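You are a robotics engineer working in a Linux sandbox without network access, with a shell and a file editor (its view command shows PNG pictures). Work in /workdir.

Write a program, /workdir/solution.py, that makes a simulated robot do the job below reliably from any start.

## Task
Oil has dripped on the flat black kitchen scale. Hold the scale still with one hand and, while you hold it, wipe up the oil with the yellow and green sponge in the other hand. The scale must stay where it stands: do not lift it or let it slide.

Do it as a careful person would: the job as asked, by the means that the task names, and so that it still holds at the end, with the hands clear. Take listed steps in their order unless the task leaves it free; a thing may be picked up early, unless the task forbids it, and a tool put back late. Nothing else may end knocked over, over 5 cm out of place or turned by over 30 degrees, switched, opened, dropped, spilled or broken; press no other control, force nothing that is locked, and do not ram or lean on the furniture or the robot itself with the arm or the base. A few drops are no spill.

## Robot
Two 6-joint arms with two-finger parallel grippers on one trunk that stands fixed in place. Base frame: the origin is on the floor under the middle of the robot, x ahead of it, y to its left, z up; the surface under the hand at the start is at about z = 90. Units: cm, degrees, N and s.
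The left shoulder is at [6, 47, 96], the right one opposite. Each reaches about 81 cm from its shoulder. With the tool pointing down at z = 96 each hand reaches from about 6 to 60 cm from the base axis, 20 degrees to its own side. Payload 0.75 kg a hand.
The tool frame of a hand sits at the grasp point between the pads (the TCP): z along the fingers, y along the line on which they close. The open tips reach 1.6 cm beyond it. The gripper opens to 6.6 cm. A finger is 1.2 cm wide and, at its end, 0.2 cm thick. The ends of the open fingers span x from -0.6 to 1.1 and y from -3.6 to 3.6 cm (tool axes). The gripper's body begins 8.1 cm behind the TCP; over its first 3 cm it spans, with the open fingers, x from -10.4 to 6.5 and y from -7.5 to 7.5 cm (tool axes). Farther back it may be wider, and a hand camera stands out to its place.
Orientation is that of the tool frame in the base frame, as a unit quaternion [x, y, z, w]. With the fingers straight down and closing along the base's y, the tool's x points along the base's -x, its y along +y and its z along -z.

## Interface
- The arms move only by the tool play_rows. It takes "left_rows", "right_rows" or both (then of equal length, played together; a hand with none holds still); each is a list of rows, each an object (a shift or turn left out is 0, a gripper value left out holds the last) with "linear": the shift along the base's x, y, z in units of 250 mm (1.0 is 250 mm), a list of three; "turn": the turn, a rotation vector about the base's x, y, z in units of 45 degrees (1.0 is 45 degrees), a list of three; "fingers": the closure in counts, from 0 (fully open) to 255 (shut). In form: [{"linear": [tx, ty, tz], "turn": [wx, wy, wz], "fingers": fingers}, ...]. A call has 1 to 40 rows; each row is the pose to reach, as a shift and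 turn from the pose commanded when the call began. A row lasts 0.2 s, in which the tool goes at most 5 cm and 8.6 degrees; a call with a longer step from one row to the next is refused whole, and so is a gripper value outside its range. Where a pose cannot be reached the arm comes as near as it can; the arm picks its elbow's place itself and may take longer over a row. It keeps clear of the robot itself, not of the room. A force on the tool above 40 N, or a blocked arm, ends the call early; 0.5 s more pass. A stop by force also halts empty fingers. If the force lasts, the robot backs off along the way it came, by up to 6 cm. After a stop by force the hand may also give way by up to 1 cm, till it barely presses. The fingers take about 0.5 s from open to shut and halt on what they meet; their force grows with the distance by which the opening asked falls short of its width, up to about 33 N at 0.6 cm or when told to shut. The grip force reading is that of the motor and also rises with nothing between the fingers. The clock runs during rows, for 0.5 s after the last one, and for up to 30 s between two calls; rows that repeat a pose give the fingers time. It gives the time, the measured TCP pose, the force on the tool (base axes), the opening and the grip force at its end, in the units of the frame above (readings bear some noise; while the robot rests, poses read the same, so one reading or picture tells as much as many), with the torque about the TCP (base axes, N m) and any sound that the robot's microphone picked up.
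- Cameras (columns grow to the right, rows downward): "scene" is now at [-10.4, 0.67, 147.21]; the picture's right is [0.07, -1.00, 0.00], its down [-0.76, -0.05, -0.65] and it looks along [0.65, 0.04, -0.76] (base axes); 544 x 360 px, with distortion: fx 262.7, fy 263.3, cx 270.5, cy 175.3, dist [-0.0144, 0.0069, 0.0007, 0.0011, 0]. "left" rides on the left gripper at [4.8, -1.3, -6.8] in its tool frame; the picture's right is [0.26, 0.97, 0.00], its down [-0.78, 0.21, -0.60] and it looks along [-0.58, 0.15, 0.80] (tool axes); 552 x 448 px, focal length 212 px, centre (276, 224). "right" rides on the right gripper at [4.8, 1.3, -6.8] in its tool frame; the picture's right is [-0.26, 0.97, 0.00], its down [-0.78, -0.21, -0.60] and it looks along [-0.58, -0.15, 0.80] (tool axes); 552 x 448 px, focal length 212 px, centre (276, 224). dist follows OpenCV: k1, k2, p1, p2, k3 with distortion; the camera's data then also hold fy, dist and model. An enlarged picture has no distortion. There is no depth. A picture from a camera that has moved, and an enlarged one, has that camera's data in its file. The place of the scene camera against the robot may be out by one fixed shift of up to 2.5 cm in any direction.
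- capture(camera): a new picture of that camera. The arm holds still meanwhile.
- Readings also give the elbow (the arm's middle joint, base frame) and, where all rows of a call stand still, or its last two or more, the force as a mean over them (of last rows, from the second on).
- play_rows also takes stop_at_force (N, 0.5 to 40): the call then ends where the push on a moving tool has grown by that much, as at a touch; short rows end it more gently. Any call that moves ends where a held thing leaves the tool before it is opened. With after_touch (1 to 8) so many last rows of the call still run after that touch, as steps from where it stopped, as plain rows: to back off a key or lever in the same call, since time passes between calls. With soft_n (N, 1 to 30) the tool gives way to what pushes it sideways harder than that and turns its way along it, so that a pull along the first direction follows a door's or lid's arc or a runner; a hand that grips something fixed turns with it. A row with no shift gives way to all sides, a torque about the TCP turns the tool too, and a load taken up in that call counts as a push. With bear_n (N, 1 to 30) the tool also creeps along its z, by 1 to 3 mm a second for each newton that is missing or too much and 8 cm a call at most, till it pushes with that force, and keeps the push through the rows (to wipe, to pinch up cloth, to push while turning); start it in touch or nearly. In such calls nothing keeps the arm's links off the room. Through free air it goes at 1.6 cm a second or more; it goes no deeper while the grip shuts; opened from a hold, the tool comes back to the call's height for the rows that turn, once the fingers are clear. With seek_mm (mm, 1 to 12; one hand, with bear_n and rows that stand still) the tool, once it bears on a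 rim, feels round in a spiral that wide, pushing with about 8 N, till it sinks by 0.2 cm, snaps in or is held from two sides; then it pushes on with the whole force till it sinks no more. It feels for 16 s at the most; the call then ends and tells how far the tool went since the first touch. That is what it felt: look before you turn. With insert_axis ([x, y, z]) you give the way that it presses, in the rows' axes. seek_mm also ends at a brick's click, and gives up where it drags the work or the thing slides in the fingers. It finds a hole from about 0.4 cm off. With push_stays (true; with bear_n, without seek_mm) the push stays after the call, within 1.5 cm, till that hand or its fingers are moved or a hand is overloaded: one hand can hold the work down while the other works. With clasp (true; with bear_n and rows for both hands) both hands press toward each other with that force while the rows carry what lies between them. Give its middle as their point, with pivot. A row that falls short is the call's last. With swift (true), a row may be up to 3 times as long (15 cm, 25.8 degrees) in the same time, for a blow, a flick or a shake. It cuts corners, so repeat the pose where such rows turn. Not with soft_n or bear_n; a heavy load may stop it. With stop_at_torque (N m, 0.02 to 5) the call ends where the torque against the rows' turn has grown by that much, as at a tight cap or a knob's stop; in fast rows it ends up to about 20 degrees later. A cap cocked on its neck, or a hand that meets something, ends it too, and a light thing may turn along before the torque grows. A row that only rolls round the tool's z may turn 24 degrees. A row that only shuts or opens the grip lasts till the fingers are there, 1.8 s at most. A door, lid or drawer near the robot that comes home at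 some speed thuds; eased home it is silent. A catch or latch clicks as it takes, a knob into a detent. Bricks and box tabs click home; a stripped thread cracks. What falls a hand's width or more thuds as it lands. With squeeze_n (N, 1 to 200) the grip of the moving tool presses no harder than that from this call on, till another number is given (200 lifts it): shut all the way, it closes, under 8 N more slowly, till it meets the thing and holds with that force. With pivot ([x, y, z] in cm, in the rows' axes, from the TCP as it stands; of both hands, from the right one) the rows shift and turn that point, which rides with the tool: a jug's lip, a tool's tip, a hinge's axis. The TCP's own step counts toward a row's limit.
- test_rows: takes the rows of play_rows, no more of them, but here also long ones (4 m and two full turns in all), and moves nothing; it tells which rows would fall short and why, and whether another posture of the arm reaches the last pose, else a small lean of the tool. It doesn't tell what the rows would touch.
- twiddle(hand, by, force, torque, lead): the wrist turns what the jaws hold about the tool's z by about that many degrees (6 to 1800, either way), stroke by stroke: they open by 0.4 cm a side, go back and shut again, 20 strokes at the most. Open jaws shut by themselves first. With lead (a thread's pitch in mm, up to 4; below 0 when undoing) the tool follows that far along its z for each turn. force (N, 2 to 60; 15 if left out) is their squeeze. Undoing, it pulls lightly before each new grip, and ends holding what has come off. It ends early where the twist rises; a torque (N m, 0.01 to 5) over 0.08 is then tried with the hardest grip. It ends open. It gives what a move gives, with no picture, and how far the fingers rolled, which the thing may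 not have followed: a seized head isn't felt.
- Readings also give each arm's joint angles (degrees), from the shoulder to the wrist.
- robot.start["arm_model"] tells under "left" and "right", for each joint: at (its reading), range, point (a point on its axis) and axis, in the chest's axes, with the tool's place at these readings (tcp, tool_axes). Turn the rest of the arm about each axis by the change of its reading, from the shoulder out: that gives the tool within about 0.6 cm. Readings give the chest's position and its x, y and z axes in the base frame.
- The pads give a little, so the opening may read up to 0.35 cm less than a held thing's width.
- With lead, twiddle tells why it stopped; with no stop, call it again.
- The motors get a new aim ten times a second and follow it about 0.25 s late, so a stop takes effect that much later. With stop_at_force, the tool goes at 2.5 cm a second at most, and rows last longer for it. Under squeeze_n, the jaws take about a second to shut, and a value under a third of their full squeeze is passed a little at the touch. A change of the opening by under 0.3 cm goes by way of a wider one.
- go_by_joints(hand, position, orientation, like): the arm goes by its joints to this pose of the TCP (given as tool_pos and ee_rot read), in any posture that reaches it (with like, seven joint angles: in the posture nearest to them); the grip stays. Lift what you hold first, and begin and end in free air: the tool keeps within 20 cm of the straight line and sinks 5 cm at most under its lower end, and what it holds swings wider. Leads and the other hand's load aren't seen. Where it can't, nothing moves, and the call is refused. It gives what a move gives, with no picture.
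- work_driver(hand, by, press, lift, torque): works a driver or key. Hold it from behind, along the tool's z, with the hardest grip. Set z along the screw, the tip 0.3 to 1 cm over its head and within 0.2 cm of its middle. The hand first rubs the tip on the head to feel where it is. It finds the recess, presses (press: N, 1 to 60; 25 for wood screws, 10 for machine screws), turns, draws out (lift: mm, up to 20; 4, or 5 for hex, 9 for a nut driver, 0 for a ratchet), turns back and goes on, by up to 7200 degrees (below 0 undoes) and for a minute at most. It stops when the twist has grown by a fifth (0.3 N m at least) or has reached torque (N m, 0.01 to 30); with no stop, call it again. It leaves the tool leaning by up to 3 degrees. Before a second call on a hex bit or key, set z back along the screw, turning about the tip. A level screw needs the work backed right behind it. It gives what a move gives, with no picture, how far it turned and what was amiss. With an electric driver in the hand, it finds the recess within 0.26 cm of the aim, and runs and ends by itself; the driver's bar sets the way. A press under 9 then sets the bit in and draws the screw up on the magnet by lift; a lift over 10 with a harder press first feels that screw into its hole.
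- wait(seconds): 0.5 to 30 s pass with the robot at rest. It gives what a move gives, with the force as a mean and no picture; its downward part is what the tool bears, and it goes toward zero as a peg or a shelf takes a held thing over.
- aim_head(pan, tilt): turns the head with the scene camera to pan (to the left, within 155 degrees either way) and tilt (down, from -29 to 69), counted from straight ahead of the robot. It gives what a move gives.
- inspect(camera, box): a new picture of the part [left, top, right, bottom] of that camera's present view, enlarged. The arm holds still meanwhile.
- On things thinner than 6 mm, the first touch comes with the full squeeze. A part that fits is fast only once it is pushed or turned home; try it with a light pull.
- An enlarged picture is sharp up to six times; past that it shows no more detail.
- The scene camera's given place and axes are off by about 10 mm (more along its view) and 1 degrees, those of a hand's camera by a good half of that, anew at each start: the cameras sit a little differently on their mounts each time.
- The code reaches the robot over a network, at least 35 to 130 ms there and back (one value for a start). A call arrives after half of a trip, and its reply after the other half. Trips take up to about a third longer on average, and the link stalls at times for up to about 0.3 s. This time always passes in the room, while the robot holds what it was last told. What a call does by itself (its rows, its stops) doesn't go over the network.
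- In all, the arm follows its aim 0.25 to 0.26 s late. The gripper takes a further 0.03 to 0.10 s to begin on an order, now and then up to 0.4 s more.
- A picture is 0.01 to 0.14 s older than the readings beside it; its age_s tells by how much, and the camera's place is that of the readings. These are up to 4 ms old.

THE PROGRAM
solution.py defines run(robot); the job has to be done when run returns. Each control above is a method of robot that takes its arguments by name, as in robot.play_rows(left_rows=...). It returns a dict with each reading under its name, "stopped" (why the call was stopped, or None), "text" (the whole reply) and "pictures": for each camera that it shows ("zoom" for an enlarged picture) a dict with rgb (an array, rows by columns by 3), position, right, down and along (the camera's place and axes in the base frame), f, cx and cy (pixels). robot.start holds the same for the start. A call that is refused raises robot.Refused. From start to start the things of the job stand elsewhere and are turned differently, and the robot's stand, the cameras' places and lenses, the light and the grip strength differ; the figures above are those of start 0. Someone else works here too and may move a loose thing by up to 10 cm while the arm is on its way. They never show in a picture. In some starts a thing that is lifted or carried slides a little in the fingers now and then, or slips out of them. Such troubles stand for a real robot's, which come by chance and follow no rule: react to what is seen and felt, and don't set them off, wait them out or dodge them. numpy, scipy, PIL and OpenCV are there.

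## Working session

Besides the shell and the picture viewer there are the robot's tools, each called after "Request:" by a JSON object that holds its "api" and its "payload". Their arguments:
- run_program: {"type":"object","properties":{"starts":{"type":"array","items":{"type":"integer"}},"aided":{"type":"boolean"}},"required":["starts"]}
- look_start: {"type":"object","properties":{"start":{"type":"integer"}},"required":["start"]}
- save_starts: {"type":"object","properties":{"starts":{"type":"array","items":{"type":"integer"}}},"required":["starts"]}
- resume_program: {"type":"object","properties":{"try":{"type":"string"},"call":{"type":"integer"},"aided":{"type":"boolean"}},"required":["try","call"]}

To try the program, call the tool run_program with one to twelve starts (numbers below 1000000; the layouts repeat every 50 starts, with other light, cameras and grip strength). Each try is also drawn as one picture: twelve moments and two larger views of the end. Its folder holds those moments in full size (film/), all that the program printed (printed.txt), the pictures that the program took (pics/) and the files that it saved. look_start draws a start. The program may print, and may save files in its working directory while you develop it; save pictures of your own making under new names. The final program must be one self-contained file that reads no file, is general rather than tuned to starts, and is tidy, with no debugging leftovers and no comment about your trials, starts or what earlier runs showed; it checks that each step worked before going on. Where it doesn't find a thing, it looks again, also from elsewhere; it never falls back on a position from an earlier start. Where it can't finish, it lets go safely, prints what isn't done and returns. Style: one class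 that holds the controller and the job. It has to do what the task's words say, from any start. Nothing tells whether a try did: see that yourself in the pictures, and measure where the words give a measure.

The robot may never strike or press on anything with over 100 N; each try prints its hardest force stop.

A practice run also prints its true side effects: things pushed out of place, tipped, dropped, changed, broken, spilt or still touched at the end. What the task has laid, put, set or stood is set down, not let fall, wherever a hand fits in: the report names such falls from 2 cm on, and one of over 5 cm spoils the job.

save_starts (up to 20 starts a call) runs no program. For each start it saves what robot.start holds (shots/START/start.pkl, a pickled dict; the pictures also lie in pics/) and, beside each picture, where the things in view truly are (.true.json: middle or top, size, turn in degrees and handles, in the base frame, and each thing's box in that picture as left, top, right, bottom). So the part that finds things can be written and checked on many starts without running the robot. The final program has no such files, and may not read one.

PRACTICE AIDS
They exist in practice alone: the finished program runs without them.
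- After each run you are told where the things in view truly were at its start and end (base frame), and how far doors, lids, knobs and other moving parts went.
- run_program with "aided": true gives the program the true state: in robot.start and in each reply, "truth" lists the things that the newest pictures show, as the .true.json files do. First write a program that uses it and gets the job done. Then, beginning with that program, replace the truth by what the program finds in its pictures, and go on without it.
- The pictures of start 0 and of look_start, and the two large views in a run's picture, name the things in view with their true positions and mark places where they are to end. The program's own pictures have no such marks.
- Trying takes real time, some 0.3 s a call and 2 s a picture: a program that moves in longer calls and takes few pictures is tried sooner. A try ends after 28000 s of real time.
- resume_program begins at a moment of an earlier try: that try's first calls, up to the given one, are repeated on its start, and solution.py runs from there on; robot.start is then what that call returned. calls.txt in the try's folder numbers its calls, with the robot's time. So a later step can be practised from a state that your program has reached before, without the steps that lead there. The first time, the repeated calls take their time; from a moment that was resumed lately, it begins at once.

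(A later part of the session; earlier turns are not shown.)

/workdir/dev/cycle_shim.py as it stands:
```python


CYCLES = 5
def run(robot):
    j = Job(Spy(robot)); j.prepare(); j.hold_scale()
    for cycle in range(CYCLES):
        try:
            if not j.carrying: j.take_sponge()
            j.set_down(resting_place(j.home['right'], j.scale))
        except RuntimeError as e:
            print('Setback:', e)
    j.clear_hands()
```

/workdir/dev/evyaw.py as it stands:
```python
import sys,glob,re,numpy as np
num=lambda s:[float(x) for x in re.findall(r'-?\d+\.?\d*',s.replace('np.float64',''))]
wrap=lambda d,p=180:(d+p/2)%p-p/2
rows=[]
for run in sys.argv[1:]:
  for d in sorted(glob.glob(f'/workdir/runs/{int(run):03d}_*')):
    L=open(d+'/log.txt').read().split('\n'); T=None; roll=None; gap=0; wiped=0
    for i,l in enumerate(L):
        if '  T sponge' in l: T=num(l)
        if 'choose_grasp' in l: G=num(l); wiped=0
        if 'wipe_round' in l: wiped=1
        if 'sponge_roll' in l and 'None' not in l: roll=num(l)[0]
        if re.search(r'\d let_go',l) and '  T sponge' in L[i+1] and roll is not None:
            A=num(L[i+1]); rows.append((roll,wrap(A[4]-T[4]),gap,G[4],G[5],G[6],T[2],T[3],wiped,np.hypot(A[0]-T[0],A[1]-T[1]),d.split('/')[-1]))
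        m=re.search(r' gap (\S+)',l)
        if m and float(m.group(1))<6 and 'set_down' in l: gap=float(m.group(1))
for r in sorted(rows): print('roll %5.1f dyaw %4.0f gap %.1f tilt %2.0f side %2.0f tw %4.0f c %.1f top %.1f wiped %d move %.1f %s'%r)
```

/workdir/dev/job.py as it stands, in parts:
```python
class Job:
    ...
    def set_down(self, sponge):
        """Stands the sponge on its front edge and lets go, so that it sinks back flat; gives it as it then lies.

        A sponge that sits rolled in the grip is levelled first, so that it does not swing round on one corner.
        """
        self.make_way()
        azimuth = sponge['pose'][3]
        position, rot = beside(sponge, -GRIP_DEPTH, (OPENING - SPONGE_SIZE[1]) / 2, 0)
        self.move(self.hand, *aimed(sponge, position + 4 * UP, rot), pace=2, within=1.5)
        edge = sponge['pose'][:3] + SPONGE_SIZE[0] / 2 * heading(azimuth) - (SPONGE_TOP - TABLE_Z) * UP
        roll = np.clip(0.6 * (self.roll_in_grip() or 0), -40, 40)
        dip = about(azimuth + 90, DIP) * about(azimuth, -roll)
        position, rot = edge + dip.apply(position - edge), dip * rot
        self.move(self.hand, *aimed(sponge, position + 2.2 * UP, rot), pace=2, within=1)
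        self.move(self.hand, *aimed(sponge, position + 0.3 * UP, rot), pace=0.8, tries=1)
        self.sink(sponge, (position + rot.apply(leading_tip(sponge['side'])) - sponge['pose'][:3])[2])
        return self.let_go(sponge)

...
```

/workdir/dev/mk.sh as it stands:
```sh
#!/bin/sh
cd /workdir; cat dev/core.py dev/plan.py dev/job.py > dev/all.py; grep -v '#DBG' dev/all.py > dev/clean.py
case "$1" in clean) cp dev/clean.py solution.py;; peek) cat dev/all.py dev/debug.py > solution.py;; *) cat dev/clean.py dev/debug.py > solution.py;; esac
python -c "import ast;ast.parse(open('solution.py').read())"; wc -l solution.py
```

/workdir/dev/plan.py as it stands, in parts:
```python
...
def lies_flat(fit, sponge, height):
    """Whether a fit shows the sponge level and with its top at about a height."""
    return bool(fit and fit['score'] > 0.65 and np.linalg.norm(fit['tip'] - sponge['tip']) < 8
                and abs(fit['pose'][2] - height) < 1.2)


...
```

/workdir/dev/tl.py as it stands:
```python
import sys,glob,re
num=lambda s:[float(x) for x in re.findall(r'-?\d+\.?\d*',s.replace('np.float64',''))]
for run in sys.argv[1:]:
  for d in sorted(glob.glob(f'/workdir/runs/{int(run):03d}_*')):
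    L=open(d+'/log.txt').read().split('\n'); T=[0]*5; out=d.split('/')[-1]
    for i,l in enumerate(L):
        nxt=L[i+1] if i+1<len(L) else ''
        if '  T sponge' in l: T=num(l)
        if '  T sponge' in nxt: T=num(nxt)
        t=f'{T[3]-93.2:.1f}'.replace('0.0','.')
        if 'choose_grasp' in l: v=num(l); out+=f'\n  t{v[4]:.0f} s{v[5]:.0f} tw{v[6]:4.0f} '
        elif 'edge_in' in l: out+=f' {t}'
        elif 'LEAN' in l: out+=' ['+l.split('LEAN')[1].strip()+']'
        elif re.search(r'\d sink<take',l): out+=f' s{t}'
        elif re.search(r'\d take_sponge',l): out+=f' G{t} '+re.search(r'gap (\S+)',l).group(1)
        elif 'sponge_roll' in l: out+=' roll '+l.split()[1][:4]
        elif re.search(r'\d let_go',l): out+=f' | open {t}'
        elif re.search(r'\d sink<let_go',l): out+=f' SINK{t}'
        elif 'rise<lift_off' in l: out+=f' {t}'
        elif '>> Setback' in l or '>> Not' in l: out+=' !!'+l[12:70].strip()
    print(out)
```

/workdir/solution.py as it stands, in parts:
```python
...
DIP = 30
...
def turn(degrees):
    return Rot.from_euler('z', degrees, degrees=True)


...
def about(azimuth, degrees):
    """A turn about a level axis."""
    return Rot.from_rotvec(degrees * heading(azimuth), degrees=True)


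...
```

Request:
{"api": "run_program", "payload": {"starts": [131,132,66,95,109], "aided": true}}

```text
start 131: the program ran to its end; ended at 250 s after 212 calls; force stops 0; side effects: none; picture: runs/058_start131/film.png
truly, at the start (base frame, cm): sponge middle [43.9, -17.1, 91.6]; kitchen scale middle [42.7, 9.3, 90.9], turned -2.0 degrees; kitchen scale tare button middle [47.9, 0.5, 91.9], slid to -0.0 (shut 0.0, open 0.2)
truly, at the end (base frame, cm): sponge middle [43.6, -16.9, 91.6]; kitchen scale middle [42.9, 9.1, 90.9], turned -2.0 degrees; splash goggles middle [56.6, 54.1, 91.9], turned -87.0 degrees; jug of lye solution middle [64.0, 35.0, 97.2], turned 110.0 degrees; cordless stick blender middle [67.5, -33.5, 108.5], turned -90.0 degrees; kitchen scale tare button middle [48.1, 0.3, 91.9], slid to -0.0 (shut 0.0, open 0.2); saucepan of soap batter middle [68.5, -26.5, 96.3], turned -90.0 degrees
truly, parts that move: kitchen scale tare button slides from 0 (shut) to 2 (open) mm: -0 at the start, -0 to -0 on the way, -0 at the end

start 132: the program ran to its end; ended at 265 s after 209 calls; force stops 0; side effects: none; picture: runs/058_start132/film.png
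truly, at the start (base frame, cm): sponge middle [45.0, -22.0, 91.6]; kitchen scale middle [48.5, 10.0, 90.9], turned 99.0 degrees; kitchen scale tare button middle [56.2, 16.7, 91.9], slid to -0.0 (shut 0.0, open 0.2); probe thermometer middle [63.0, -87.1, 90.9], turned -90.0 degrees
truly, at the end (base frame, cm): sponge middle [44.6, -21.6, 91.6]; kitchen scale middle [48.7, 9.9, 90.9], turned 99.0 degrees; kitchen scale tare button middle [56.3, 16.7, 91.9], slid to -0.0 (shut 0.0, open 0.2); splash goggles middle [61.6, 54.1, 91.9], turned -87.0 degrees; jug of lye solution middle [69.0, 35.0, 97.2], turned 110.0 degrees; cordless stick blender middle [72.5, -33.5, 108.5], turned -90.0 degrees
truly, parts that move: kitchen scale tare button slides from 0 (shut) to 2 (open) mm: -0 at the start, -0 to -0 on the way, -0 at the end

start 66: the program ran to its end; ended at 278 s after 233 calls; force stops 0; side effects: none; picture: runs/058_start66/film.png
truly, at the start (base frame, cm): sponge middle [45.8, -24.6, 91.6]; kitchen scale middle [43.1, -1.0, 90.9], turned -150.0 degrees; kitchen scale tare button middle [34.0, 3.7, 91.9], slid to -0.0 (shut 0.0, open 0.2); jug of lye solution middle [64.0, 25.0, 97.2], turned 110.0 degrees
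truly, at the end (base frame, cm): sponge middle [44.7, -24.2, 91.6]; kitchen scale middle [43.1, -1.1, 90.9], turned -151.0 degrees; splash goggles middle [56.6, 44.1, 91.9], turned -87.0 degrees; kitchen scale tare button middle [34.1, 3.7, 91.9], slid to -0.0 (shut 0.0, open 0.2); cordless stick blender middle [67.5, -43.5, 108.5], turned -90.0 degrees; jug of lye solution middle [64.0, 25.0, 97.2], turned 110.0 degrees; lid middle [68.0, 49.0, 113.3], turned -70.0 degrees; bottle of olive oil middle [68.0, 49.0, 101.9], turned -70.0 degrees; saucepan of soap batter middle [68.5, -36.4, 96.3], turned -90.0 degrees
truly, parts that move: kitchen scale tare button slides from 0 (shut) to 2 (open) mm: -0 at the start, -0 to -0 on the way, -0 at the end; induction plate heat dial turns from 210 (shut) to 0 (open) degrees: 210 at the start, 210 to 210 on the way, 210 at the end

start 95: the program ran to its end; ended at 317 s after 246 calls; force stops 0; side effects: none; picture: runs/058_start95/film.png
truly, at the start (base frame, cm): sponge middle [51.6, -15.7, 91.6]; kitchen scale middle [48.3, 4.1, 90.9], turned 100.0 degrees; kitchen scale tare button middle [55.8, 11.0, 91.9], slid to -0.0 (shut 0.0, open 0.2); probe thermometer middle [63.0, -92.1, 90.9], turned -90.0 degrees
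truly, at the end (base frame, cm): sponge middle [47.2, -17.0, 91.6]; kitchen scale middle [48.4, 4.0, 90.9], turned 100.0 degrees; splash goggles middle [61.6, 49.1, 91.9], turned -87.0 degrees; kitchen scale tare button middle [55.9, 10.9, 91.9], slid to -0.0 (shut 0.0, open 0.2); jug of lye solution middle [69.0, 30.0, 97.2], turned 110.0 degrees; cordless stick blender middle [72.5, -38.5, 108.5], turned -90.0 degrees
truly, parts that move: kitchen scale tare button slides from 0 (shut) to 2 (open) mm: -0 at the start, -0 to -0 on the way, -0 at the end

start 109: the program ran to its end; ended at 272 s after 235 calls; force stops 0; side effects: none; picture: runs/058_start109/film.png
truly, at the start (base frame, cm): sponge middle [29.0, -17.4, 91.6]; kitchen scale middle [43.0, 5.0, 90.9], turned -90.0 degrees; kitchen scale tare button middle [34.4, -0.5, 91.9], slid to -0.0 (shut 0.0, open 0.2); cordless stick blender middle [67.5, -38.5, 108.5], turned -90.0 degrees; jug of lye solution middle [64.0, 30.0, 97.2], turned 110.0 degrees; saucepan of soap batter middle [68.5, -31.5, 96.3], turned -90.0 degrees
truly, at the end (base frame, cm): sponge middle [28.8, -17.2, 91.6]; kitchen scale middle [43.2, 4.8, 90.9], turned -90.0 degrees; splash goggles middle [56.6, 49.1, 91.9], turned -87.0 degrees; jug of lye solution middle [64.0, 30.0, 97.2], turned 110.0 degrees; cordless stick blender middle [67.5, -38.5, 108.5], turned -90.0 degrees; kitchen scale tare button middle [34.6, -0.7, 91.9], slid to -0.0 (shut 0.0, open 0.2); lid middle [68.0, 54.0, 113.3], turned -70.0 degrees; saucepan of soap batter middle [68.5, -31.5, 96.3], turned -90.0 degrees
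truly, parts that move: kitchen scale tare button slides from 0 (shut) to 2 (open) mm: -0 at the start, -0 to -0 on the way, -0 at the end
Setback: the sponge does not come off the fingers
```

```bash
cd /workdir; python dev/sm.py 58; python dev/tl.py 58; python dev/evyaw.py 58 | sort -k17
```

```text
109: oil[19.59] oil[19.7]
   G t32 tw-56 y-3 nudged sc0.99 dz-0.2 dyaw-4 roll 16.6 gap 3.61 c95.0 y-16 roll 18.7 gap 3.61 c96.0 y-10 | rel c94.0 t98.0 ->91.6,93.2 y1 sc0.98 dz-0.0 sc1.00 dz-0.1 sc0.99 dz-0.0 sc0.99 dz0.0 sc0.99 dz0.0 sc1.00 dz-0.1 !!the sponge does not come off the fingers
   G t32 tw-60 y-9 nudged sc0.98 dz-0.3 dyaw-5 roll 16.6 gap 3.69 c95.2 y-21 roll 17.9 gap 3.69 c95.9 y-10 | rel c94.1 t98.1 ->91.6,93.2 y-14 sc1.00 dz0.1 sc1.00 dz0.0 sc0.99 dz0.2
   G t32 tw-68 y-14 nudged sc0.99 dz-0.2 dyaw-4 roll 16.5 gap 3.69 c95.4 y-24 roll 18.2 gap 3.69 c96.1 y-10 | rel c93.9 t97.9 ->91.6,93.2 y-10 sc1.00 dz0.0 sc1.00 dz0.0 sc0.99 dz0.2
   G t32 tw-62 y-10 nudged sc0.99 dz-0.2 dyaw-5 roll 16.8 gap 3.61 c95.0 y-20 roll 18.2 gap 3.61 c96.1 y-10 | rel c94.0 t98.0 ->91.6,93.2 y-10 sc1.00 dz0.0 sc1.00 dz0.0 sc0.99 dz0.2
   G t32 tw-63 y-10 nudged sc0.99 dz-0.2 dyaw-4 roll 17.2 gap 3.65 c95.1 y-24 roll 18.6 gap 3.65 c96.0 y-13 | rel c94.0 t98.1 ->91.6,93.2 y-12 sc0.99 dz0.0 sc1.00 dz0.0 sc0.99 dz0.3
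131: oil[19.23] oil[18.94]
   G t40 tw-57 y-17 nudged sc0.96 dz-0.2 dyaw-3 roll 13.4 gap 3.69 c95.5 y-23 roll 15.2 gap 3.43 c95.9 y-19 | rel c94.1 t98.2 ->91.6,93.2 y-40 sc1.00 dz0.3 sc1.00 dz0.3 sc0.99 dz0.5
   G t40 tw-80 y-40 nudged sc0.98 dz-0.2 dyaw-4 roll 14.8 gap 3.69 c95.9 y-50 roll 7.37 gap 3.67 c96.8 y-23 | rel c94.3 t98.2 ->91.6,93.2 y-24 sc1.00 dz0.3 sc1.00 dz0.4 sc1.00 dz0.6
   G t40 tw-63 y-24 nudged sc0.98 dz-0.2 dyaw-3 roll 15.3 gap 3.72 c95.6 y-31 roll 16.5 gap 3.56 c96.1 y-20 | rel c94.0 t98.1 ->91.6,93.2 y-30 sc0.99 dz0.4 sc1.00 dz0.4 sc1.00 dz0.6
   G t40 tw-70 y-30 nudged sc0.98 dz-0.2 dyaw-4 roll 15.4 gap 3.74 c95.5 y-39 roll 15.4 gap 3.56 c96.1 y-27 | rel c94.1 t98.3 ->91.6,93.2 y-50 sc0.15 dz0.6 sc0.15 dz-0.4 sc1.00 dz0.2
   G t40 tw-90 y-50 nudged sc0.96 dz-0.1 dyaw-2 roll 14.7 gap 3.77 c95.9 y-56 roll 4.79 gap 3.77 c96.7 y-22 | rel c94.5 t98.5 ->91.6,93.2 y-25 sc1.00 dz0.4 sc1.00 dz0.5 sc1.00 dz0.6
132: oil[18.92] oil[18.75]
   G t43 tw-88 y-54 nudged sc0.97 dz-0.1 dyaw-5 roll 12.2 gap 3.78 c95.3 y-63 roll 11.7 gap 3.74 c96.6 y-60 | rel c94.3 t98.1 ->91.6,93.2 y-57 sc1.00 dz-0.2 sc1.00 dz-0.2 sc1.00 dz-0.0
   G t43 tw-92 y-57 nudged sc0.96 dz-0.1 dyaw-5 roll 10.1 gap 3.85 c95.6 y-66 roll 10.1 gap 3.81 c96.6 y-60 | rel c94.4 t98.3 ->91.6,93.2 y-61 sc0.99 dz-0.3 sc1.00 dz-0.3 sc1.00 dz-0.1
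   G t43 tw-95 y-61 nudged sc0.96 dz-0.1 dyaw-5 roll 17.5 gap 3.85 c94.6 y-67 roll 18.7 gap 3.78 c96.2 y-62 | rel c94.0 t98.2 ->91.6,93.2 y-71 sc1.00 dz-0.2 sc0.99 dz-0.2 sc0.99 dz-0.1
   G t43 tw-107 y-71 nudged sc0.93 dz-0.2 dyaw-5 roll 5.87 gap 3.88 c95.1 y-80 roll 7.37 gap 3.88 c96.7 y-60 | rel c94.4 t98.3 ->91.6,93.2 y-59 sc1.00 dz-0.2 sc1.00 dz-0.2 sc1.00 dz-0.0
   G t43 tw-93 y-59 nudged sc0.95 dz-0.1 dyaw-4 roll 14.8 gap 3.57 c94.3 y-71 roll 13.2 gap 3.53 c95.7 y-63 | rel c93.8 t97.9 ->91.6,93.2 y-69 sc1.00 dz-0.4 sc1.00 dz-0.4 sc1.00 dz-0.2
66: oil[19.41] oil[19.27]
   G t32 tw-87 y-58 nudged sc0.98 dz-0.2 dyaw-4 roll 14.5 gap 4.03 c94.4 y-67 roll 15.5 gap 4.03 c96.4 y-69 | rel c93.7 t97.6 ->91.6,93.2 y-61 sc1.00 dz-1.5 sc0.99 dz-1.5 sc1.00 dz-1.3
   G t32 tw-92 y-61 nudged sc0.96 dz-0.2 dyaw-4 roll 14.3 gap 4.16 c94.6 y-74 roll 14.3 gap 4.16 c96.1 y-70 | rel c93.6 t97.5 ->91.6,93.2 y-64 sc1.00 dz-1.4 sc1.00 dz-1.4 sc1.00 dz-1.2
   G t32 tw-95 y-64 nudged sc0.98 dz-0.2 dyaw-6 roll 8.52 gap 4.43 c95.0 y-75 roll 7.57 gap 4.43 c96.8 y-66 | rel c94.5 t98.3 ->91.6,93.2 y-64 sc1.00 dz-1.5 sc1.00 dz-1.5 sc1.00 dz-1.3
   G t32 tw-96 y-64 nudged sc0.98 dz-0.2 dyaw-6 roll 17.1 gap 3.88 c94.1 y-79 roll 16.1 gap 3.88 c96.0 y-70 | rel c93.6 t97.3 ->91.6,93.2 y-80 sc1.00 dz-1.4 sc1.00 dz-1.4 sc1.00 dz-1.2
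   G t32 tw-111 y-80
   G t32 tw-113 y-81 nudged sc0.83 dz-0.2 dyaw-6 roll 18.7 gap 4.01 c93.9 y84 roll 13.2 gap 4.01 c96.1 y-70 | rel c93.6 t97.4 ->91.6,93.2 y-75 sc1.00 dz-1.4 sc1.00 dz-1.4 sc1.00 dz-1.2
95: oil[18.82] oil[18.84]
   G t32 tw-90 y-56
   G t32 tw-91 y-57 nudged sc0.95 dz-0.2 dyaw-5 roll 19.6 gap 3.47 c94.4 y-65 roll 21.3 gap 3.43 c95.3 y-61 | rel c93.9 t97.9 ->91.6,93.2 y-78 sc1.00 dz-0.0 sc1.00 dz-0.0 sc1.00 dz0.1
   G t32 tw-113 y-78
   G t32 tw-115 y-77 nudged sc0.96 dz-0.2 dyaw-4 roll 21.2 gap 3.71 c94.6 y-86 roll 24.1 gap 3.31 c95.1 y-61 | rel c93.8 t97.8 ->91.6,93.2 y-63 sc0.99 dz0.1 sc0.87 dz0.1 sc1.00 dz0.3
   G t32 tw-99 y-63 nudged sc0.96 dz-0.1 dyaw-5 roll 29.1 gap 3.35 c94.8 y-75 roll 28.0 gap 3.31 c95.5 y-63 | rel c93.7 t97.7 ->91.6,93.2 y-63 sc0.00 dz0.7 sc0.00 dz0.7 sc0.00 dz0.7
   G t32 tw-99 y-63 nudged sc0.96 dz-0.2 dyaw-4 roll 20.4 gap 3.86 c94.8 y-70 roll 22.1 gap 3.51 c95.3 y-60 | rel c94.1 t98.3 ->91.6,93.2 y-63 sc0.96 dz-0.0 sc0.98 dz-0.0 sc1.00 dz0.2
   G t32 tw-98 y-63 nudged sc0.96 dz-0.2 dyaw-6 roll 23.1 gap 3.67 c95.6 y-70 roll 23.6 gap 3.67 c95.9 y-59 | rel c94.1 t98.2 ->91.6,93.2 y-78 sc1.00 dz0.0 sc0.99 dz0.0 sc1.00 dz0.2
058_start109
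  t32 s-1 tw -56  . . . 0.1 0.1 0.1 . [-0.0 h -1.3] s. s0.1 G. 4.33 roll 16.6 roll 18.7 | open . . SINK. SINK. SINK0.1 . . SINK. SINK. SINK. | open 0.1 . . SINK. SINK. SINK. SINK0.1 | open 0.2 . . SINK. SINK. SINK. SINK0.1 | open 0.2 . . SINK. SINK. SINK. | open 0.1 !!the sponge does not come off the fingers
  t32 s-1 tw -60  . . . . . 0.1 . [-0.7 h -1.3] s. s0.1 G0.1 4.52 roll 16.6 roll 17.9 | open . . . .
  t32 s-1 tw -68  . . . . . . . [-0.5 h -1.3] s. s0.2 G0.1 4.37 roll 16.5 roll 18.2 | open . . .
  t32 s-1 tw -62  . . . . 0.1 0.1 . [-0.5 h -1.4] s. s0.1 G. 4.33 roll 16.8 roll 18.2 | open . . . .
  t32 s-1 tw -63  . . . . . . . [-0.6 h -1.3] s. s0.1 G. 4.37 roll 17.2 roll 18.6 | open . . . .
058_start131
  t40 s-1 tw -57  . . . . . . . [0.8 h -1.3] s. s0.3 G0.1 4.6 roll 13.4 roll 15.2 | open . . .
  t40 s-1 tw -80  . . . . . . . [-0.7 h -1.3] s. s. G. 4.63 roll 14.8 roll 7.37 | open . . . .
  t40 s-1 tw -63  . . . . . . . [0.7 h -1.3] s. s0.3 G0.2 4.63 roll 15.3 roll 16.5 | open . . .
  t40 s-1 tw -70  . . . . . . . [0.3 h -1.2] s0.1 s0.3 G0.2 4.65 roll 15.4 roll 15.4 | open . . .
  t40 s-1 tw -90  . . . . . . . [-0.8 h -1.2] s. s. G. 4.68 roll 14.7 roll 4.79 | open . . .
058_start132
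  t43 s-1 tw -88  . . . . . . . [-1.2 h -1.2] s. s. G. 4.44 roll 12.2 roll 11.7 | open . . .
  t43 s-1 tw -92  . . . . . . . [-0.6 h -1.4] s. s. G. 4.65 roll 10.1 roll 10.1 | open . . .
  t43 s-1 tw -95  . . . . . . . [-0.8 h -1.2] s0.1 s0.4 G0.2 4.65 roll 17.5 roll 18.7 | open . . .
  t43 s-1 tw-107  . . . . . . . [-0.4 h -1.3] s. s. G. 4.65 roll 5.87 roll 7.37 | open . . .
  t43 s-1 tw -93  . . . . . . . [-0.3 h -1.2] s0.1 s0.2 G0.1 4.51 roll 14.8 roll 13.2 | open . . .
058_start66
  t32 s-1 tw -87  . . . . . . . [-0.7 h -1.3] s0.1 s0.3 G0.2 4.71 roll 14.5 roll 15.5 | open . . . .
  t32 s-1 tw -92  . . . . . . . [-0.6 h -1.3] s0.1 s0.3 G0.2 4.71 roll 14.3 roll 14.3 | open . . .
  t32 s-1 tw -95  . . . . . . . [-0.8 h -1.2] s. s. G. 4.71 roll 8.52 roll 7.57 | open . . . .
  t32 s-1 tw -96  . . . . . . . [-0.7 h -1.3] s0.1 s0.3 G0.2 4.73 roll 17.1 roll 16.1 | open . . . .
  t32 s-1 tw-111 
  t32 s-1 tw-113  . . . . . . . [0.0 h -1.3] s0.2 s0.3 G0.2 4.73 roll 18.7 roll 13.2 | open . . .
058_start95
  t32 s-1 tw -90 
  t32 s-1 tw -91  . . . . . . . [0.1 h -1.2] s0.1 s0.4 G0.3 4.56 roll 19.6 roll 21.3 | open . . .
  t32 s-1 tw-113 
  t32 s-1 tw-115  . . . . . . . [0.7 h -1.4] s0.1 s0.3 G0.2 4.52 roll 21.2 roll 24.1 | open . . .
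  t32 s-1 tw -99  . . . . . . . [0.3 h -1.4] s0.1 s0.3 G0.2 4.52 roll 29.1 roll 28.0 | open . . .
  t32 s-1 tw -99  . . . . . . . [0.1 h -1.3] s0.1 s0.5 G0.4 4.6 roll 20.4 roll 22.1 | open . . .
  t32 s-1 tw -98  . . . . . . . [0.4 h -1.2] s0.1 s0.6 G0.5 4.64 roll 23.1 roll 23.6 | open . . .
roll  18.8 dyaw    0 gap 3.6 tilt 32 side -1 tw  -56 c 91.6 top 93.3 wiped 0 move 0.0 058_start109
roll  18.8 dyaw    0 gap 3.6 tilt 32 side -1 tw  -56 c 91.6 top 93.3 wiped 0 move 0.1 058_start109
roll  18.8 dyaw   -1 gap 3.6 tilt 32 side -1 tw  -56 c 91.6 top 93.2 wiped 0 move 0.1 058_start109
roll  18.8 dyaw   -1 gap 3.6 tilt 32 side -1 tw  -56 c 91.6 top 93.2 wiped 0 move 0.1 058_start109
roll  14.3 dyaw    2 gap 4.2 tilt 32 side -1 tw  -92 c 93.6 top 97.5 wiped 0 move 0.4 058_start66
roll  15.5 dyaw    5 gap 4.0 tilt 32 side -1 tw  -87 c 93.7 top 97.6 wiped 0 move 0.6 058_start66
roll  13.2 dyaw   -8 gap 3.9 tilt 32 side -1 tw -113 c 93.6 top 97.4 wiped 0 move 0.7 058_start66
roll  16.2 dyaw  -13 gap 3.9 tilt 32 side -1 tw  -96 c 93.6 top 97.3 wiped 0 move 0.7 058_start66
roll  28.0 dyaw    1 gap 3.3 tilt 32 side -1 tw  -99 c 93.7 top 97.7 wiped 0 move 0.8 058_start95
roll   7.4 dyaw   -3 gap 3.9 tilt 43 side -1 tw -107 c 94.4 top 98.3 wiped 0 move 0.9 058_start132
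roll  18.2 dyaw    0 gap 3.7 tilt 32 side -1 tw  -68 c 93.9 top 97.9 wiped 0 move 1.0 058_start109
roll  13.2 dyaw   -8 gap 3.5 tilt 43 side -1 tw  -93 c 93.8 top 97.9 wiped 0 move 1.0 058_start132
roll  23.7 dyaw  -17 gap 3.7 tilt 32 side -1 tw  -98 c 94.1 top 98.2 wiped 0 move 1.0 058_start95
roll  24.1 dyaw    0 gap 3.3 tilt 32 side -1 tw -115 c 93.8 top 97.8 wiped 0 move 1.0 058_start95
roll  18.2 dyaw    0 gap 3.6 tilt 32 side -1 tw  -62 c 94.0 top 98.0 wiped 0 move 1.1 058_start109
roll  18.7 dyaw    0 gap 3.6 tilt 32 side -1 tw  -63 c 94.0 top 98.1 wiped 0 move 1.1 058_start109
roll  18.8 dyaw   11 gap 3.6 tilt 32 side -1 tw  -56 c 94.0 top 98.0 wiped 0 move 1.1 058_start109
roll   4.8 dyaw   -5 gap 3.8 tilt 40 side -1 tw  -90 c 94.5 top 98.5 wiped 0 move 1.1 058_start131
roll  11.7 dyaw    0 gap 3.7 tilt 43 side -1 tw  -88 c 94.3 top 98.1 wiped 0 move 1.1 058_start132
roll   7.4 dyaw   -3 gap 3.7 tilt 40 side -1 tw  -80 c 94.3 top 98.2 wiped 0 move 1.2 058_start131
roll  10.2 dyaw   -5 gap 3.8 tilt 43 side -1 tw  -92 c 94.4 top 98.3 wiped 0 move 1.2 058_start132
roll   7.6 dyaw   -1 gap 4.4 tilt 32 side -1 tw  -95 c 94.5 top 98.3 wiped 0 move 1.2 058_start66
roll  21.3 dyaw  -15 gap 3.4 tilt 32 side -1 tw  -91 c 93.9 top 97.9 wiped 0 move 1.2 058_start95
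roll  22.1 dyaw    0 gap 3.5 tilt 32 side -1 tw  -99 c 94.1 top 98.3 wiped 0 move 1.2 058_start95
roll  17.9 dyaw   -3 gap 3.7 tilt 32 side -1 tw  -60 c 94.1 top 98.1 wiped 0 move 1.3 058_start109
roll  15.5 dyaw  -24 gap 3.5 tilt 40 side -1 tw  -70 c 94.1 top 98.3 wiped 0 move 1.3 058_start131
roll  18.8 dyaw  -12 gap 3.8 tilt 43 side -1 tw  -95 c 94.0 top 98.2 wiped 0 move 1.3 058_start132
roll  16.6 dyaw   -7 gap 3.6 tilt 40 side -1 tw  -63 c 94.0 top 98.1 wiped 0 move 1.7 058_start131
roll  15.2 dyaw  -18 gap 3.4 tilt 40 side -1 tw  -57 c 94.1 top 98.2 wiped 0 move 1.8 058_start131
```

```bash
cd /workdir; sed -n '/choose_grasp/,/Setback/p' runs/058_start109/log.txt | head -110 | grep -v capture | sed 's/array//g; s/np.float64//g' | cut -c1-150 | grep -v edge_in | head -80
```

```text
    choose_grasp (([ 28.57, -17.6 ,  93.2 , 356.5 ]), 32, -1, -56)
20 22.8 move<move_beside<hover_over_sponge r [ 23.2  -19.49 104.49] st 33.6 F [-0.1, 0.1, 6.8] gap 6.61 0.2 H  
    fit_sponge [ 28.21 -16.69  94.26 180.23] tip [ 1.04 -0.62] sc 1.00 seen 1.00 m 0.00
22 24.4 move<move_beside<take_sponge r [ 25.44 -19.59 101.  ] st 31.5 F [-3.0, 1.2, 6.4] gap 6.61 0.1 H  
    fit_sponge [ 28.17 -16.86  94.02 360.26] tip [ 1.07 -0.08] sc 0.99 seen 1.00 m 0.00
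24 25.9 move<move_beside<take_sponge r [ 26.93 -19.93  98.  ] st 30.0 F [-2.6, 0.9, 7.3] gap 6.61 0.0 H  
    fit_sponge [ 28.12 -16.99  93.79 360.3 ] tip [1.09 0.29] sc 0.99 seen 1.00 m 0.00
      T sponge [29.1, -17.2, 91.6] top 93.2 yaw -4
      T sponge [29.2, -16.7, 91.7] top 93.3 yaw -8
    fit_sponge [ 28.36 -15.94  93.59 356.12] tip [2.2  0.07] sc 0.99 seen 1.00 m 0.00
      T sponge [29.3, -16.4, 91.7] top 93.3 yaw -8
      T sponge [29.4, -15.9, 91.7] top 93.3 yaw -12
      T sponge [29.5, -15.6, 91.6] top 93.2 yaw -13
    fit_sponge [ 28.78 -14.68  93.39 349.45] tip [ 2.19 -0.49] sc 0.98 seen 1.00 m 0.00
   LEAN -0.0 h -1.3
35 38.6 sink<take_sponge r [ 27.34 -14.25  93.65] st 38.6 F [0.6, 2.8, 7.3] gap 6.61 0.1 H  
      T sponge [29.5, -15.4, 91.6] top 93.2 yaw -14
36 39.9 sink<take_sponge r [ 27.34 -14.25  93.1 ] st 38.4 F [0.7, 1.9, 7.8] gap 6.61 0.0 H  
      T sponge [29.5, -15.5, 91.6] top 93.3 yaw -14
37 42.9 take_sponge r [ 27.3  -14.2   93.01] st 38.4 F [-2.4, -5.6, 5.4] gap 4.33 5.4 H  
      T sponge [29.6, -15.3, 91.6] top 93.2 yaw -13
38 44.4 move<rise<take_sponge r [ 27.17 -14.38  95.63] st 39.8 F [0.8, 3.5, -6.9] gap 3.65 5.3 H  
      T sponge [29.2, -15.6, 93.4] top 95.7 yaw -15
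39 45.6 move<rise<take_sponge r [ 27.28 -14.05  97.19] st 40.2 F [1.0, 0.6, -9.6] gap 3.61 4.9 H  
      T sponge [29.4, -15.3, 95.0] top 97.3 yaw -16
    sponge_roll 16.681539869051335
41 46.8 move<set_down r [ 27.39 -16.51  98.33] st 37.8 F [3.0, 14.9, 0.2] gap 3.61 6.1 H  
      T sponge [29.5, -17.5, 96.0] top 98.4 yaw -10
    sponge_roll 18.768215070674643
43 48.8 move<set_down r [ 29.08 -16.5   99.25] st 46.5 F [-9.0, -12.7, -5.1] gap 3.61 5.5 H  
      T sponge [29.5, -17.7, 96.7] top 100.8 yaw -10
44 50.3 move<set_down r [ 29.38 -16.19  96.91] st 46.1 F [1.3, 1.0, 7.0] gap 3.61 5.6 H  
      T sponge [29.8, -17.5, 94.3] top 98.5 yaw -10
45 51.7 sink<set_down r [ 29.41 -16.2   96.45] st 45.9 F [1.2, 2.2, 7.0] gap 3.61 5.3 H  
      T sponge [29.8, -17.4, 94.0] top 98.0 yaw -10
46 53.2 let_go<set_down r [ 29.39 -16.22  96.36] st 45.8 F [-1.5, -1.8, 3.9] gap 6.61 0.1 H  
      T sponge [28.9, -18.0, 91.6] top 93.2 yaw 1
    fit_sponge [ 28.87 -17.24  93.35 363.04] tip [ 1.86 -0.24] sc 0.98 seen 1.00 m 0.00
48 54.2 move<rise<lift_off r [ 29.27 -16.34  96.52] st 46.0 F [-5.1, -10.2, -5.5] gap 6.61 0.1 H  
    fit_sponge [ 28.85 -17.22  93.33 363.  ] tip [ 2.18 -0.08] sc 1.00 seen 1.00 m 0.00
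    fit_sponge [ 28.85 -17.23  93.33   3.03] tip [ 2.11 -0.09] sc 1.00 seen 1.00 m 0.00
50 55.8 sink<let_go<set_down r [ 29.37 -16.26  94.45] st 45.0 F [2.3, 2.3, 6.4] gap 6.61 0.1 H  
51 57.1 sink<let_go<set_down r [ 29.42 -16.21  93.55] st 44.7 F [2.4, 0.9, 8.0] gap 6.61 0.1 H  
52 58.5 sink<let_go<set_down r [ 29.42 -16.23  93.27] st 44.6 F [-0.6, -0.3, 8.5] gap 6.61 0.1 H  
      T sponge [28.9, -18.1, 91.6] top 93.3 yaw 1
53 59.7 move<rise<lift_off r [ 29.24 -16.49  93.71] st 44.8 F [-3.9, -6.4, -6.1] gap 6.61 0.1 H  
      T sponge [28.9, -18.2, 91.6] top 93.2 yaw -3
54 60.6 move<rise<lift_off r [ 29.37 -16.15  94.51] st 45.4 F [-1.6, -0.9, -8.1] gap 6.61 0.1 H  
    fit_sponge [ 28.87 -17.47  93.28 360.22] tip [ 1.24 -0.57] sc 0.99 seen 1.00 m 0.00
    fit_sponge [ 28.86 -17.56  93.25   0.39] tip [0.69 0.04] sc 0.99 seen 1.00 m 0.00
56 62.2 sink<let_go<set_down r [ 29.51 -15.93  94.23] st 45.3 F [5.8, 9.8, 4.0] gap 6.61 0.0 H  
57 63.5 sink<let_go<set_down r [ 29.5  -15.96  93.72] st 44.9 F [3.6, 5.5, 4.3] gap 6.61 0.1 H  
58 64.9 sink<let_go<set_down r [ 29.51 -15.93  93.51] st 44.7 F [3.9, 5.3, 5.8] gap 6.61 0.0 H  
59 67.6 let_go<set_down r [ 29.59 -15.97  92.88] st 44.8 F [8.5, 12.4, 4.7] gap 6.61 0.0 H  
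      T sponge [28.9, -18.3, 91.6] top 93.3 yaw -4
60 68.8 move<rise<lift_off r [ 29.39 -16.09  94.1 ] st 45.3 F [-1.2, 1.1, -8.9] gap 6.61 0.0 H  
      T sponge [28.9, -18.4, 91.6] top 93.2 yaw -4
61 69.7 move<rise<lift_off r [ 29.61 -15.95  94.98] st 45.7 F [1.3, 1.9, -8.0] gap 6.61 0.0 H  
    fit_sponge [ 28.85 -17.6   93.29 358.44] tip [ 1.51 -0.53] sc 0.99 seen 1.00 m 0.00
    fit_sponge [ 28.83 -17.7   93.26 178.61] tip [0.87 0.08] sc 1.00 seen 1.00 m 0.00
63 71.2 sink<let_go<set_down r [ 29.69 -15.82  94.4 ] st 45.3 F [4.5, 6.7, 2.3] gap 6.61 0.0 H  
64 72.6 sink<let_go<set_down r [ 29.75 -15.81  93.83] st 44.9 F [4.5, 6.2, 6.0] gap 6.61 0.0 H  
65 73.9 sink<let_go<set_down r [ 29.76 -15.78  93.64] st 44.8 F [2.9, 5.2, 6.8] gap 6.61 0.1 H  
66 75.3 sink<let_go<set_down r [ 29.73 -15.84  93.32] st 44.5 F [3.5, 5.2, 8.3] gap 6.61 0.1 H  
      T sponge [28.9, -18.4, 91.6] top 93.3 yaw -4
67 78.0 let_go<set_down r [ 29.73 -15.83  92.7 ] st 44.6 F [8.5, 13.7, 5.9] gap 6.61 0.0 H  
      T sponge [28.9, -18.4, 91.6] top 93.4 yaw -4
68 79.2 move<rise<lift_off r [ 29.64 -16.01  93.96] st 45.2 F [-0.8, -0.1, -9.8] gap 6.61 0.2 H  
      T sponge [28.8, -18.5, 91.6] top 93.2 yaw -6
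69 80.1 move<rise<lift_off r [ 29.73 -15.84  95.06] st 45.6 F [2.9, 3.1, -7.5] gap 6.61 0.1 H  
    fit_sponge [ 28.84 -17.72  93.3  357.27] tip [ 1.64 -0.41] sc 0.99 seen 1.00 m 0.00
    fit_sponge [ 28.82 -17.83  93.29 177.42] tip [0.81 0.17] sc 0.99 seen 1.00 m 0.00
71 81.6 sink<let_go<set_down r [ 29.86 -15.67  94.47] st 45.2 F [7.5, 10.3, 3.9] gap 6.61 0.1 H  
72 83.0 sink<let_go<set_down r [ 29.87 -15.63  93.95] st 44.8 F [2.7, 6.0, 5.9] gap 6.61 0.0 H  
73 84.3 sink<let_go<set_down r [ 29.89 -15.63  93.71] st 44.6 F [2.4, 4.8, 7.3] gap 6.61 0.2 H  
74 85.6 sink<let_go<set_down r [ 29.92 -15.67  93.43] st 44.4 F [1.5, 3.8, 7.7] gap 6.61 0.1 H  
      T sponge [28.8, -18.5, 91.6] top 93.3 yaw -6
75 88.4 let_go<set_down r [ 29.89 -15.64  92.75] st 44.5 F [7.1, 13.8, 7.0] gap 6.61 0.1 H  
      T sponge [28.8, -18.6, 91.6] top 93.4 yaw -6
76 89.5 move<rise<lift_off r [ 29.64 -15.85  93.97] st 45.0 F [0.3, 0.3, -9.2] gap 6.61 0.0 H  
```

```bash
cd /workdir; python - <<'E'
s=open('dev/job.py').read()
s=s.replace("""        dip = about(azimuth + 90, DIP) * about(azimuth, -roll)
""","""        dip = turn(np.clip(roll, -12, 12)) * about(azimuth + 90, DIP) * about(azimuth, -roll)
""")
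s=s.replace("A sponge that sits rolled in the grip is levelled first, so that it does not swing round on one corner.",
            "A sponge that sits rolled in the grip is levelled first, and turned against the swing it makes as it lands.")
open('dev/job.py','w').write(s)
s=open('dev/plan.py').read()
s=s.replace("and abs(fit['pose'][2] - height) < 1.2)","and -2.2 < fit['pose'][2] - height < 1.2)")
open('dev/plan.py','w').write(s)
E
dev/mk.sh; cat dev/cycle_shim.py >> solution.py
```

```text
1090 solution.py
```

Request:
{"api": "run_program", "payload": {"starts": [131,132,66,95,109,102], "aided": true}}

```text
start 131: the program ran to its end; ended at 244 s after 209 calls; force stops 0; side effects: none; picture: runs/059_start131/film.png
truly, at the start (base frame, cm): sponge middle [43.9, -17.1, 91.6]; kitchen scale middle [42.7, 9.3, 90.9], turned -2.0 degrees; kitchen scale tare button middle [47.9, 0.5, 91.9], slid to -0.0 (shut 0.0, open 0.2)
truly, at the end (base frame, cm): sponge middle [43.2, -17.4, 91.6]; kitchen scale middle [42.8, 9.2, 90.9], turned -2.0 degrees; splash goggles middle [56.6, 54.1, 91.9], turned -87.0 degrees; jug of lye solution middle [64.0, 35.0, 97.2], turned 110.0 degrees; cordless stick blender middle [67.5, -33.5, 108.5], turned -90.0 degrees; kitchen scale tare button middle [48.1, 0.4, 91.9], slid to -0.0 (shut 0.0, open 0.2)
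truly, parts that move: kitchen scale tare button slides from 0 (shut) to 2 (open) mm: -0 at the start, -0 to -0 on the way, -0 at the end

start 132: the program ran to its end; ended at 265 s after 210 calls; force stops 0; side effects: none; picture: runs/059_start132/film.png
truly, at the start (base frame, cm): sponge middle [45.0, -22.0, 91.6]; kitchen scale middle [48.5, 10.0, 90.9], turned 99.0 degrees; kitchen scale tare button middle [56.2, 16.7, 91.9], slid to -0.0 (shut 0.0, open 0.2); probe thermometer middle [63.0, -87.1, 90.9], turned -90.0 degrees
truly, at the end (base frame, cm): sponge middle [43.8, -23.1, 91.6]; kitchen scale middle [48.7, 9.9, 90.9], turned 99.0 degrees; kitchen scale tare button middle [56.3, 16.7, 91.9], slid to -0.0 (shut 0.0, open 0.2); splash goggles middle [61.6, 54.1, 91.9], turned -87.0 degrees; jug of lye solution middle [69.0, 35.0, 97.2], turned 110.0 degrees; cordless stick blender middle [72.5, -33.5, 108.5], turned -90.0 degrees
truly, parts that move: kitchen scale tare button slides from 0 (shut) to 2 (open) mm: -0 at the start, -0 to -0 on the way, -0 at the end

start 66: the program ran to its end; ended at 247 s after 213 calls; force stops 0; side effects: none; picture: runs/059_start66/film.png
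truly, at the start (base frame, cm): sponge middle [45.8, -24.6, 91.6]; kitchen scale middle [43.1, -1.0, 90.9], turned -150.0 degrees; kitchen scale tare button middle [34.0, 3.7, 91.9], slid to -0.0 (shut 0.0, open 0.2); jug of lye solution middle [64.0, 25.0, 97.2], turned 110.0 degrees
truly, at the end (base frame, cm): sponge middle [43.4, -24.7, 91.6]; kitchen scale middle [43.1, -1.1, 90.9], turned -150.0 degrees; splash goggles middle [56.6, 44.1, 91.9], turned -87.0 degrees; kitchen scale tare button middle [34.1, 3.7, 91.9], slid to -0.0 (shut 0.0, open 0.2); cordless stick blender middle [67.5, -43.5, 108.5], turned -90.0 degrees; jug of lye solution middle [64.0, 25.0, 97.2], turned 110.0 degrees; lid middle [68.0, 49.0, 113.3], turned -70.0 degrees; bottle of olive oil middle [68.0, 49.0, 101.9], turned -70.0 degrees
truly, parts that move: kitchen scale tare button slides from 0 (shut) to 2 (open) mm: -0 at the start, -0 to -0 on the way, -0 at the end; induction plate heat dial turns from 210 (shut) to 0 (open) degrees: 210 at the start, 210 to 210 on the way, 210 at the end

start 95: the program ran to its end; ended at 291 s after 232 calls; force stops 0; side effects: none; picture: runs/059_start95/film.png
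truly, at the start (base frame, cm): sponge middle [51.6, -15.7, 91.6]; kitchen scale middle [48.3, 4.1, 90.9], turned 100.0 degrees; kitchen scale tare button middle [55.8, 11.0, 91.9], slid to -0.0 (shut 0.0, open 0.2); probe thermometer middle [63.0, -92.1, 90.9], turned -90.0 degrees
truly, at the end (base frame, cm): sponge middle [47.0, -16.8, 91.6]; kitchen scale middle [48.4, 4.0, 90.9], turned 100.0 degrees; splash goggles middle [61.6, 49.1, 91.9], turned -87.0 degrees; kitchen scale tare button middle [55.9, 10.9, 91.9], slid to -0.0 (shut 0.0, open 0.2); jug of lye solution middle [69.0, 30.0, 97.2], turned 110.0 degrees; cordless stick blender middle [72.5, -38.5, 108.5], turned -90.0 degrees
truly, parts that move: kitchen scale tare button slides from 0 (shut) to 2 (open) mm: -0 at the start, -0 to -0 on the way, -0 at the end

start 109: the program ran to its end; ended at 229 s after 205 calls; force stops 0; side effects: none; picture: runs/059_start109/film.png
truly, at the start (base frame, cm): sponge middle [29.0, -17.4, 91.6]; kitchen scale middle [43.0, 5.0, 90.9], turned -90.0 degrees; kitchen scale tare button middle [34.4, -0.5, 91.9], slid to -0.0 (shut 0.0, open 0.2); cordless stick blender middle [67.5, -38.5, 108.5], turned -90.0 degrees; jug of lye solution middle [64.0, 30.0, 97.2], turned 110.0 degrees; saucepan of soap batter middle [68.5, -31.5, 96.3], turned -90.0 degrees
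truly, at the end (base frame, cm): sponge middle [29.3, -19.1, 91.6]; kitchen scale middle [43.2, 4.8, 90.9], turned -90.0 degrees; splash goggles middle [56.6, 49.1, 91.9], turned -87.0 degrees; jug of lye solution middle [64.0, 30.0, 97.2], turned 110.0 degrees; cordless stick blender middle [67.5, -38.5, 108.5], turned -90.0 degrees; kitchen scale tare button middle [34.6, -0.7, 91.9], slid to -0.0 (shut 0.0, open 0.2); lid middle [68.0, 54.0, 113.3], turned -70.0 degrees; saucepan of soap batter middle [68.5, -31.5, 96.3], turned -90.0 degrees
truly, parts that move: kitchen scale tare button slides from 0 (shut) to 2 (open) mm: -0 at the start, -0 to -0 on the way, -0 at the end

start 102: the program ran to its end; ended at 253 s after 207 calls; force stops 0; side effects: none; picture: runs/059_start102/film.png
truly, at the start (base frame, cm): sponge middle [46.9, -18.8, 91.6]; kitchen scale middle [42.0, 3.3, 90.9], turned -40.0 degrees; kitchen scale tare button middle [40.7, -6.8, 91.9], slid to -0.0 (shut 0.0, open 0.2); probe thermometer middle [58.0, -92.1, 90.9], turned -90.0 degrees; jug of lye solution middle [64.0, 30.0, 97.2], turned 110.0 degrees
truly, at the end (base frame, cm): sponge middle [44.0, -20.2, 91.6]; kitchen scale middle [42.1, 3.2, 90.9], turned -41.0 degrees; splash goggles middle [56.6, 49.1, 91.9], turned -87.0 degrees; jug of lye solution middle [64.0, 30.0, 97.2], turned 110.0 degrees; cordless stick blender middle [67.5, -38.5, 108.5], turned -90.0 degrees; kitchen scale tare button middle [40.6, -7.0, 91.9], slid to -0.0 (shut 0.0, open 0.2); saucepan of soap batter middle [68.5, -31.5, 96.3], turned -90.0 degrees; lid middle [68.0, 54.0, 113.3], turned -70.0 degrees
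truly, parts that move: kitchen scale tare button slides from 0 (shut) to 2 (open) mm: -0 at the start, -0 to -0 on the way, -0 at the end
```

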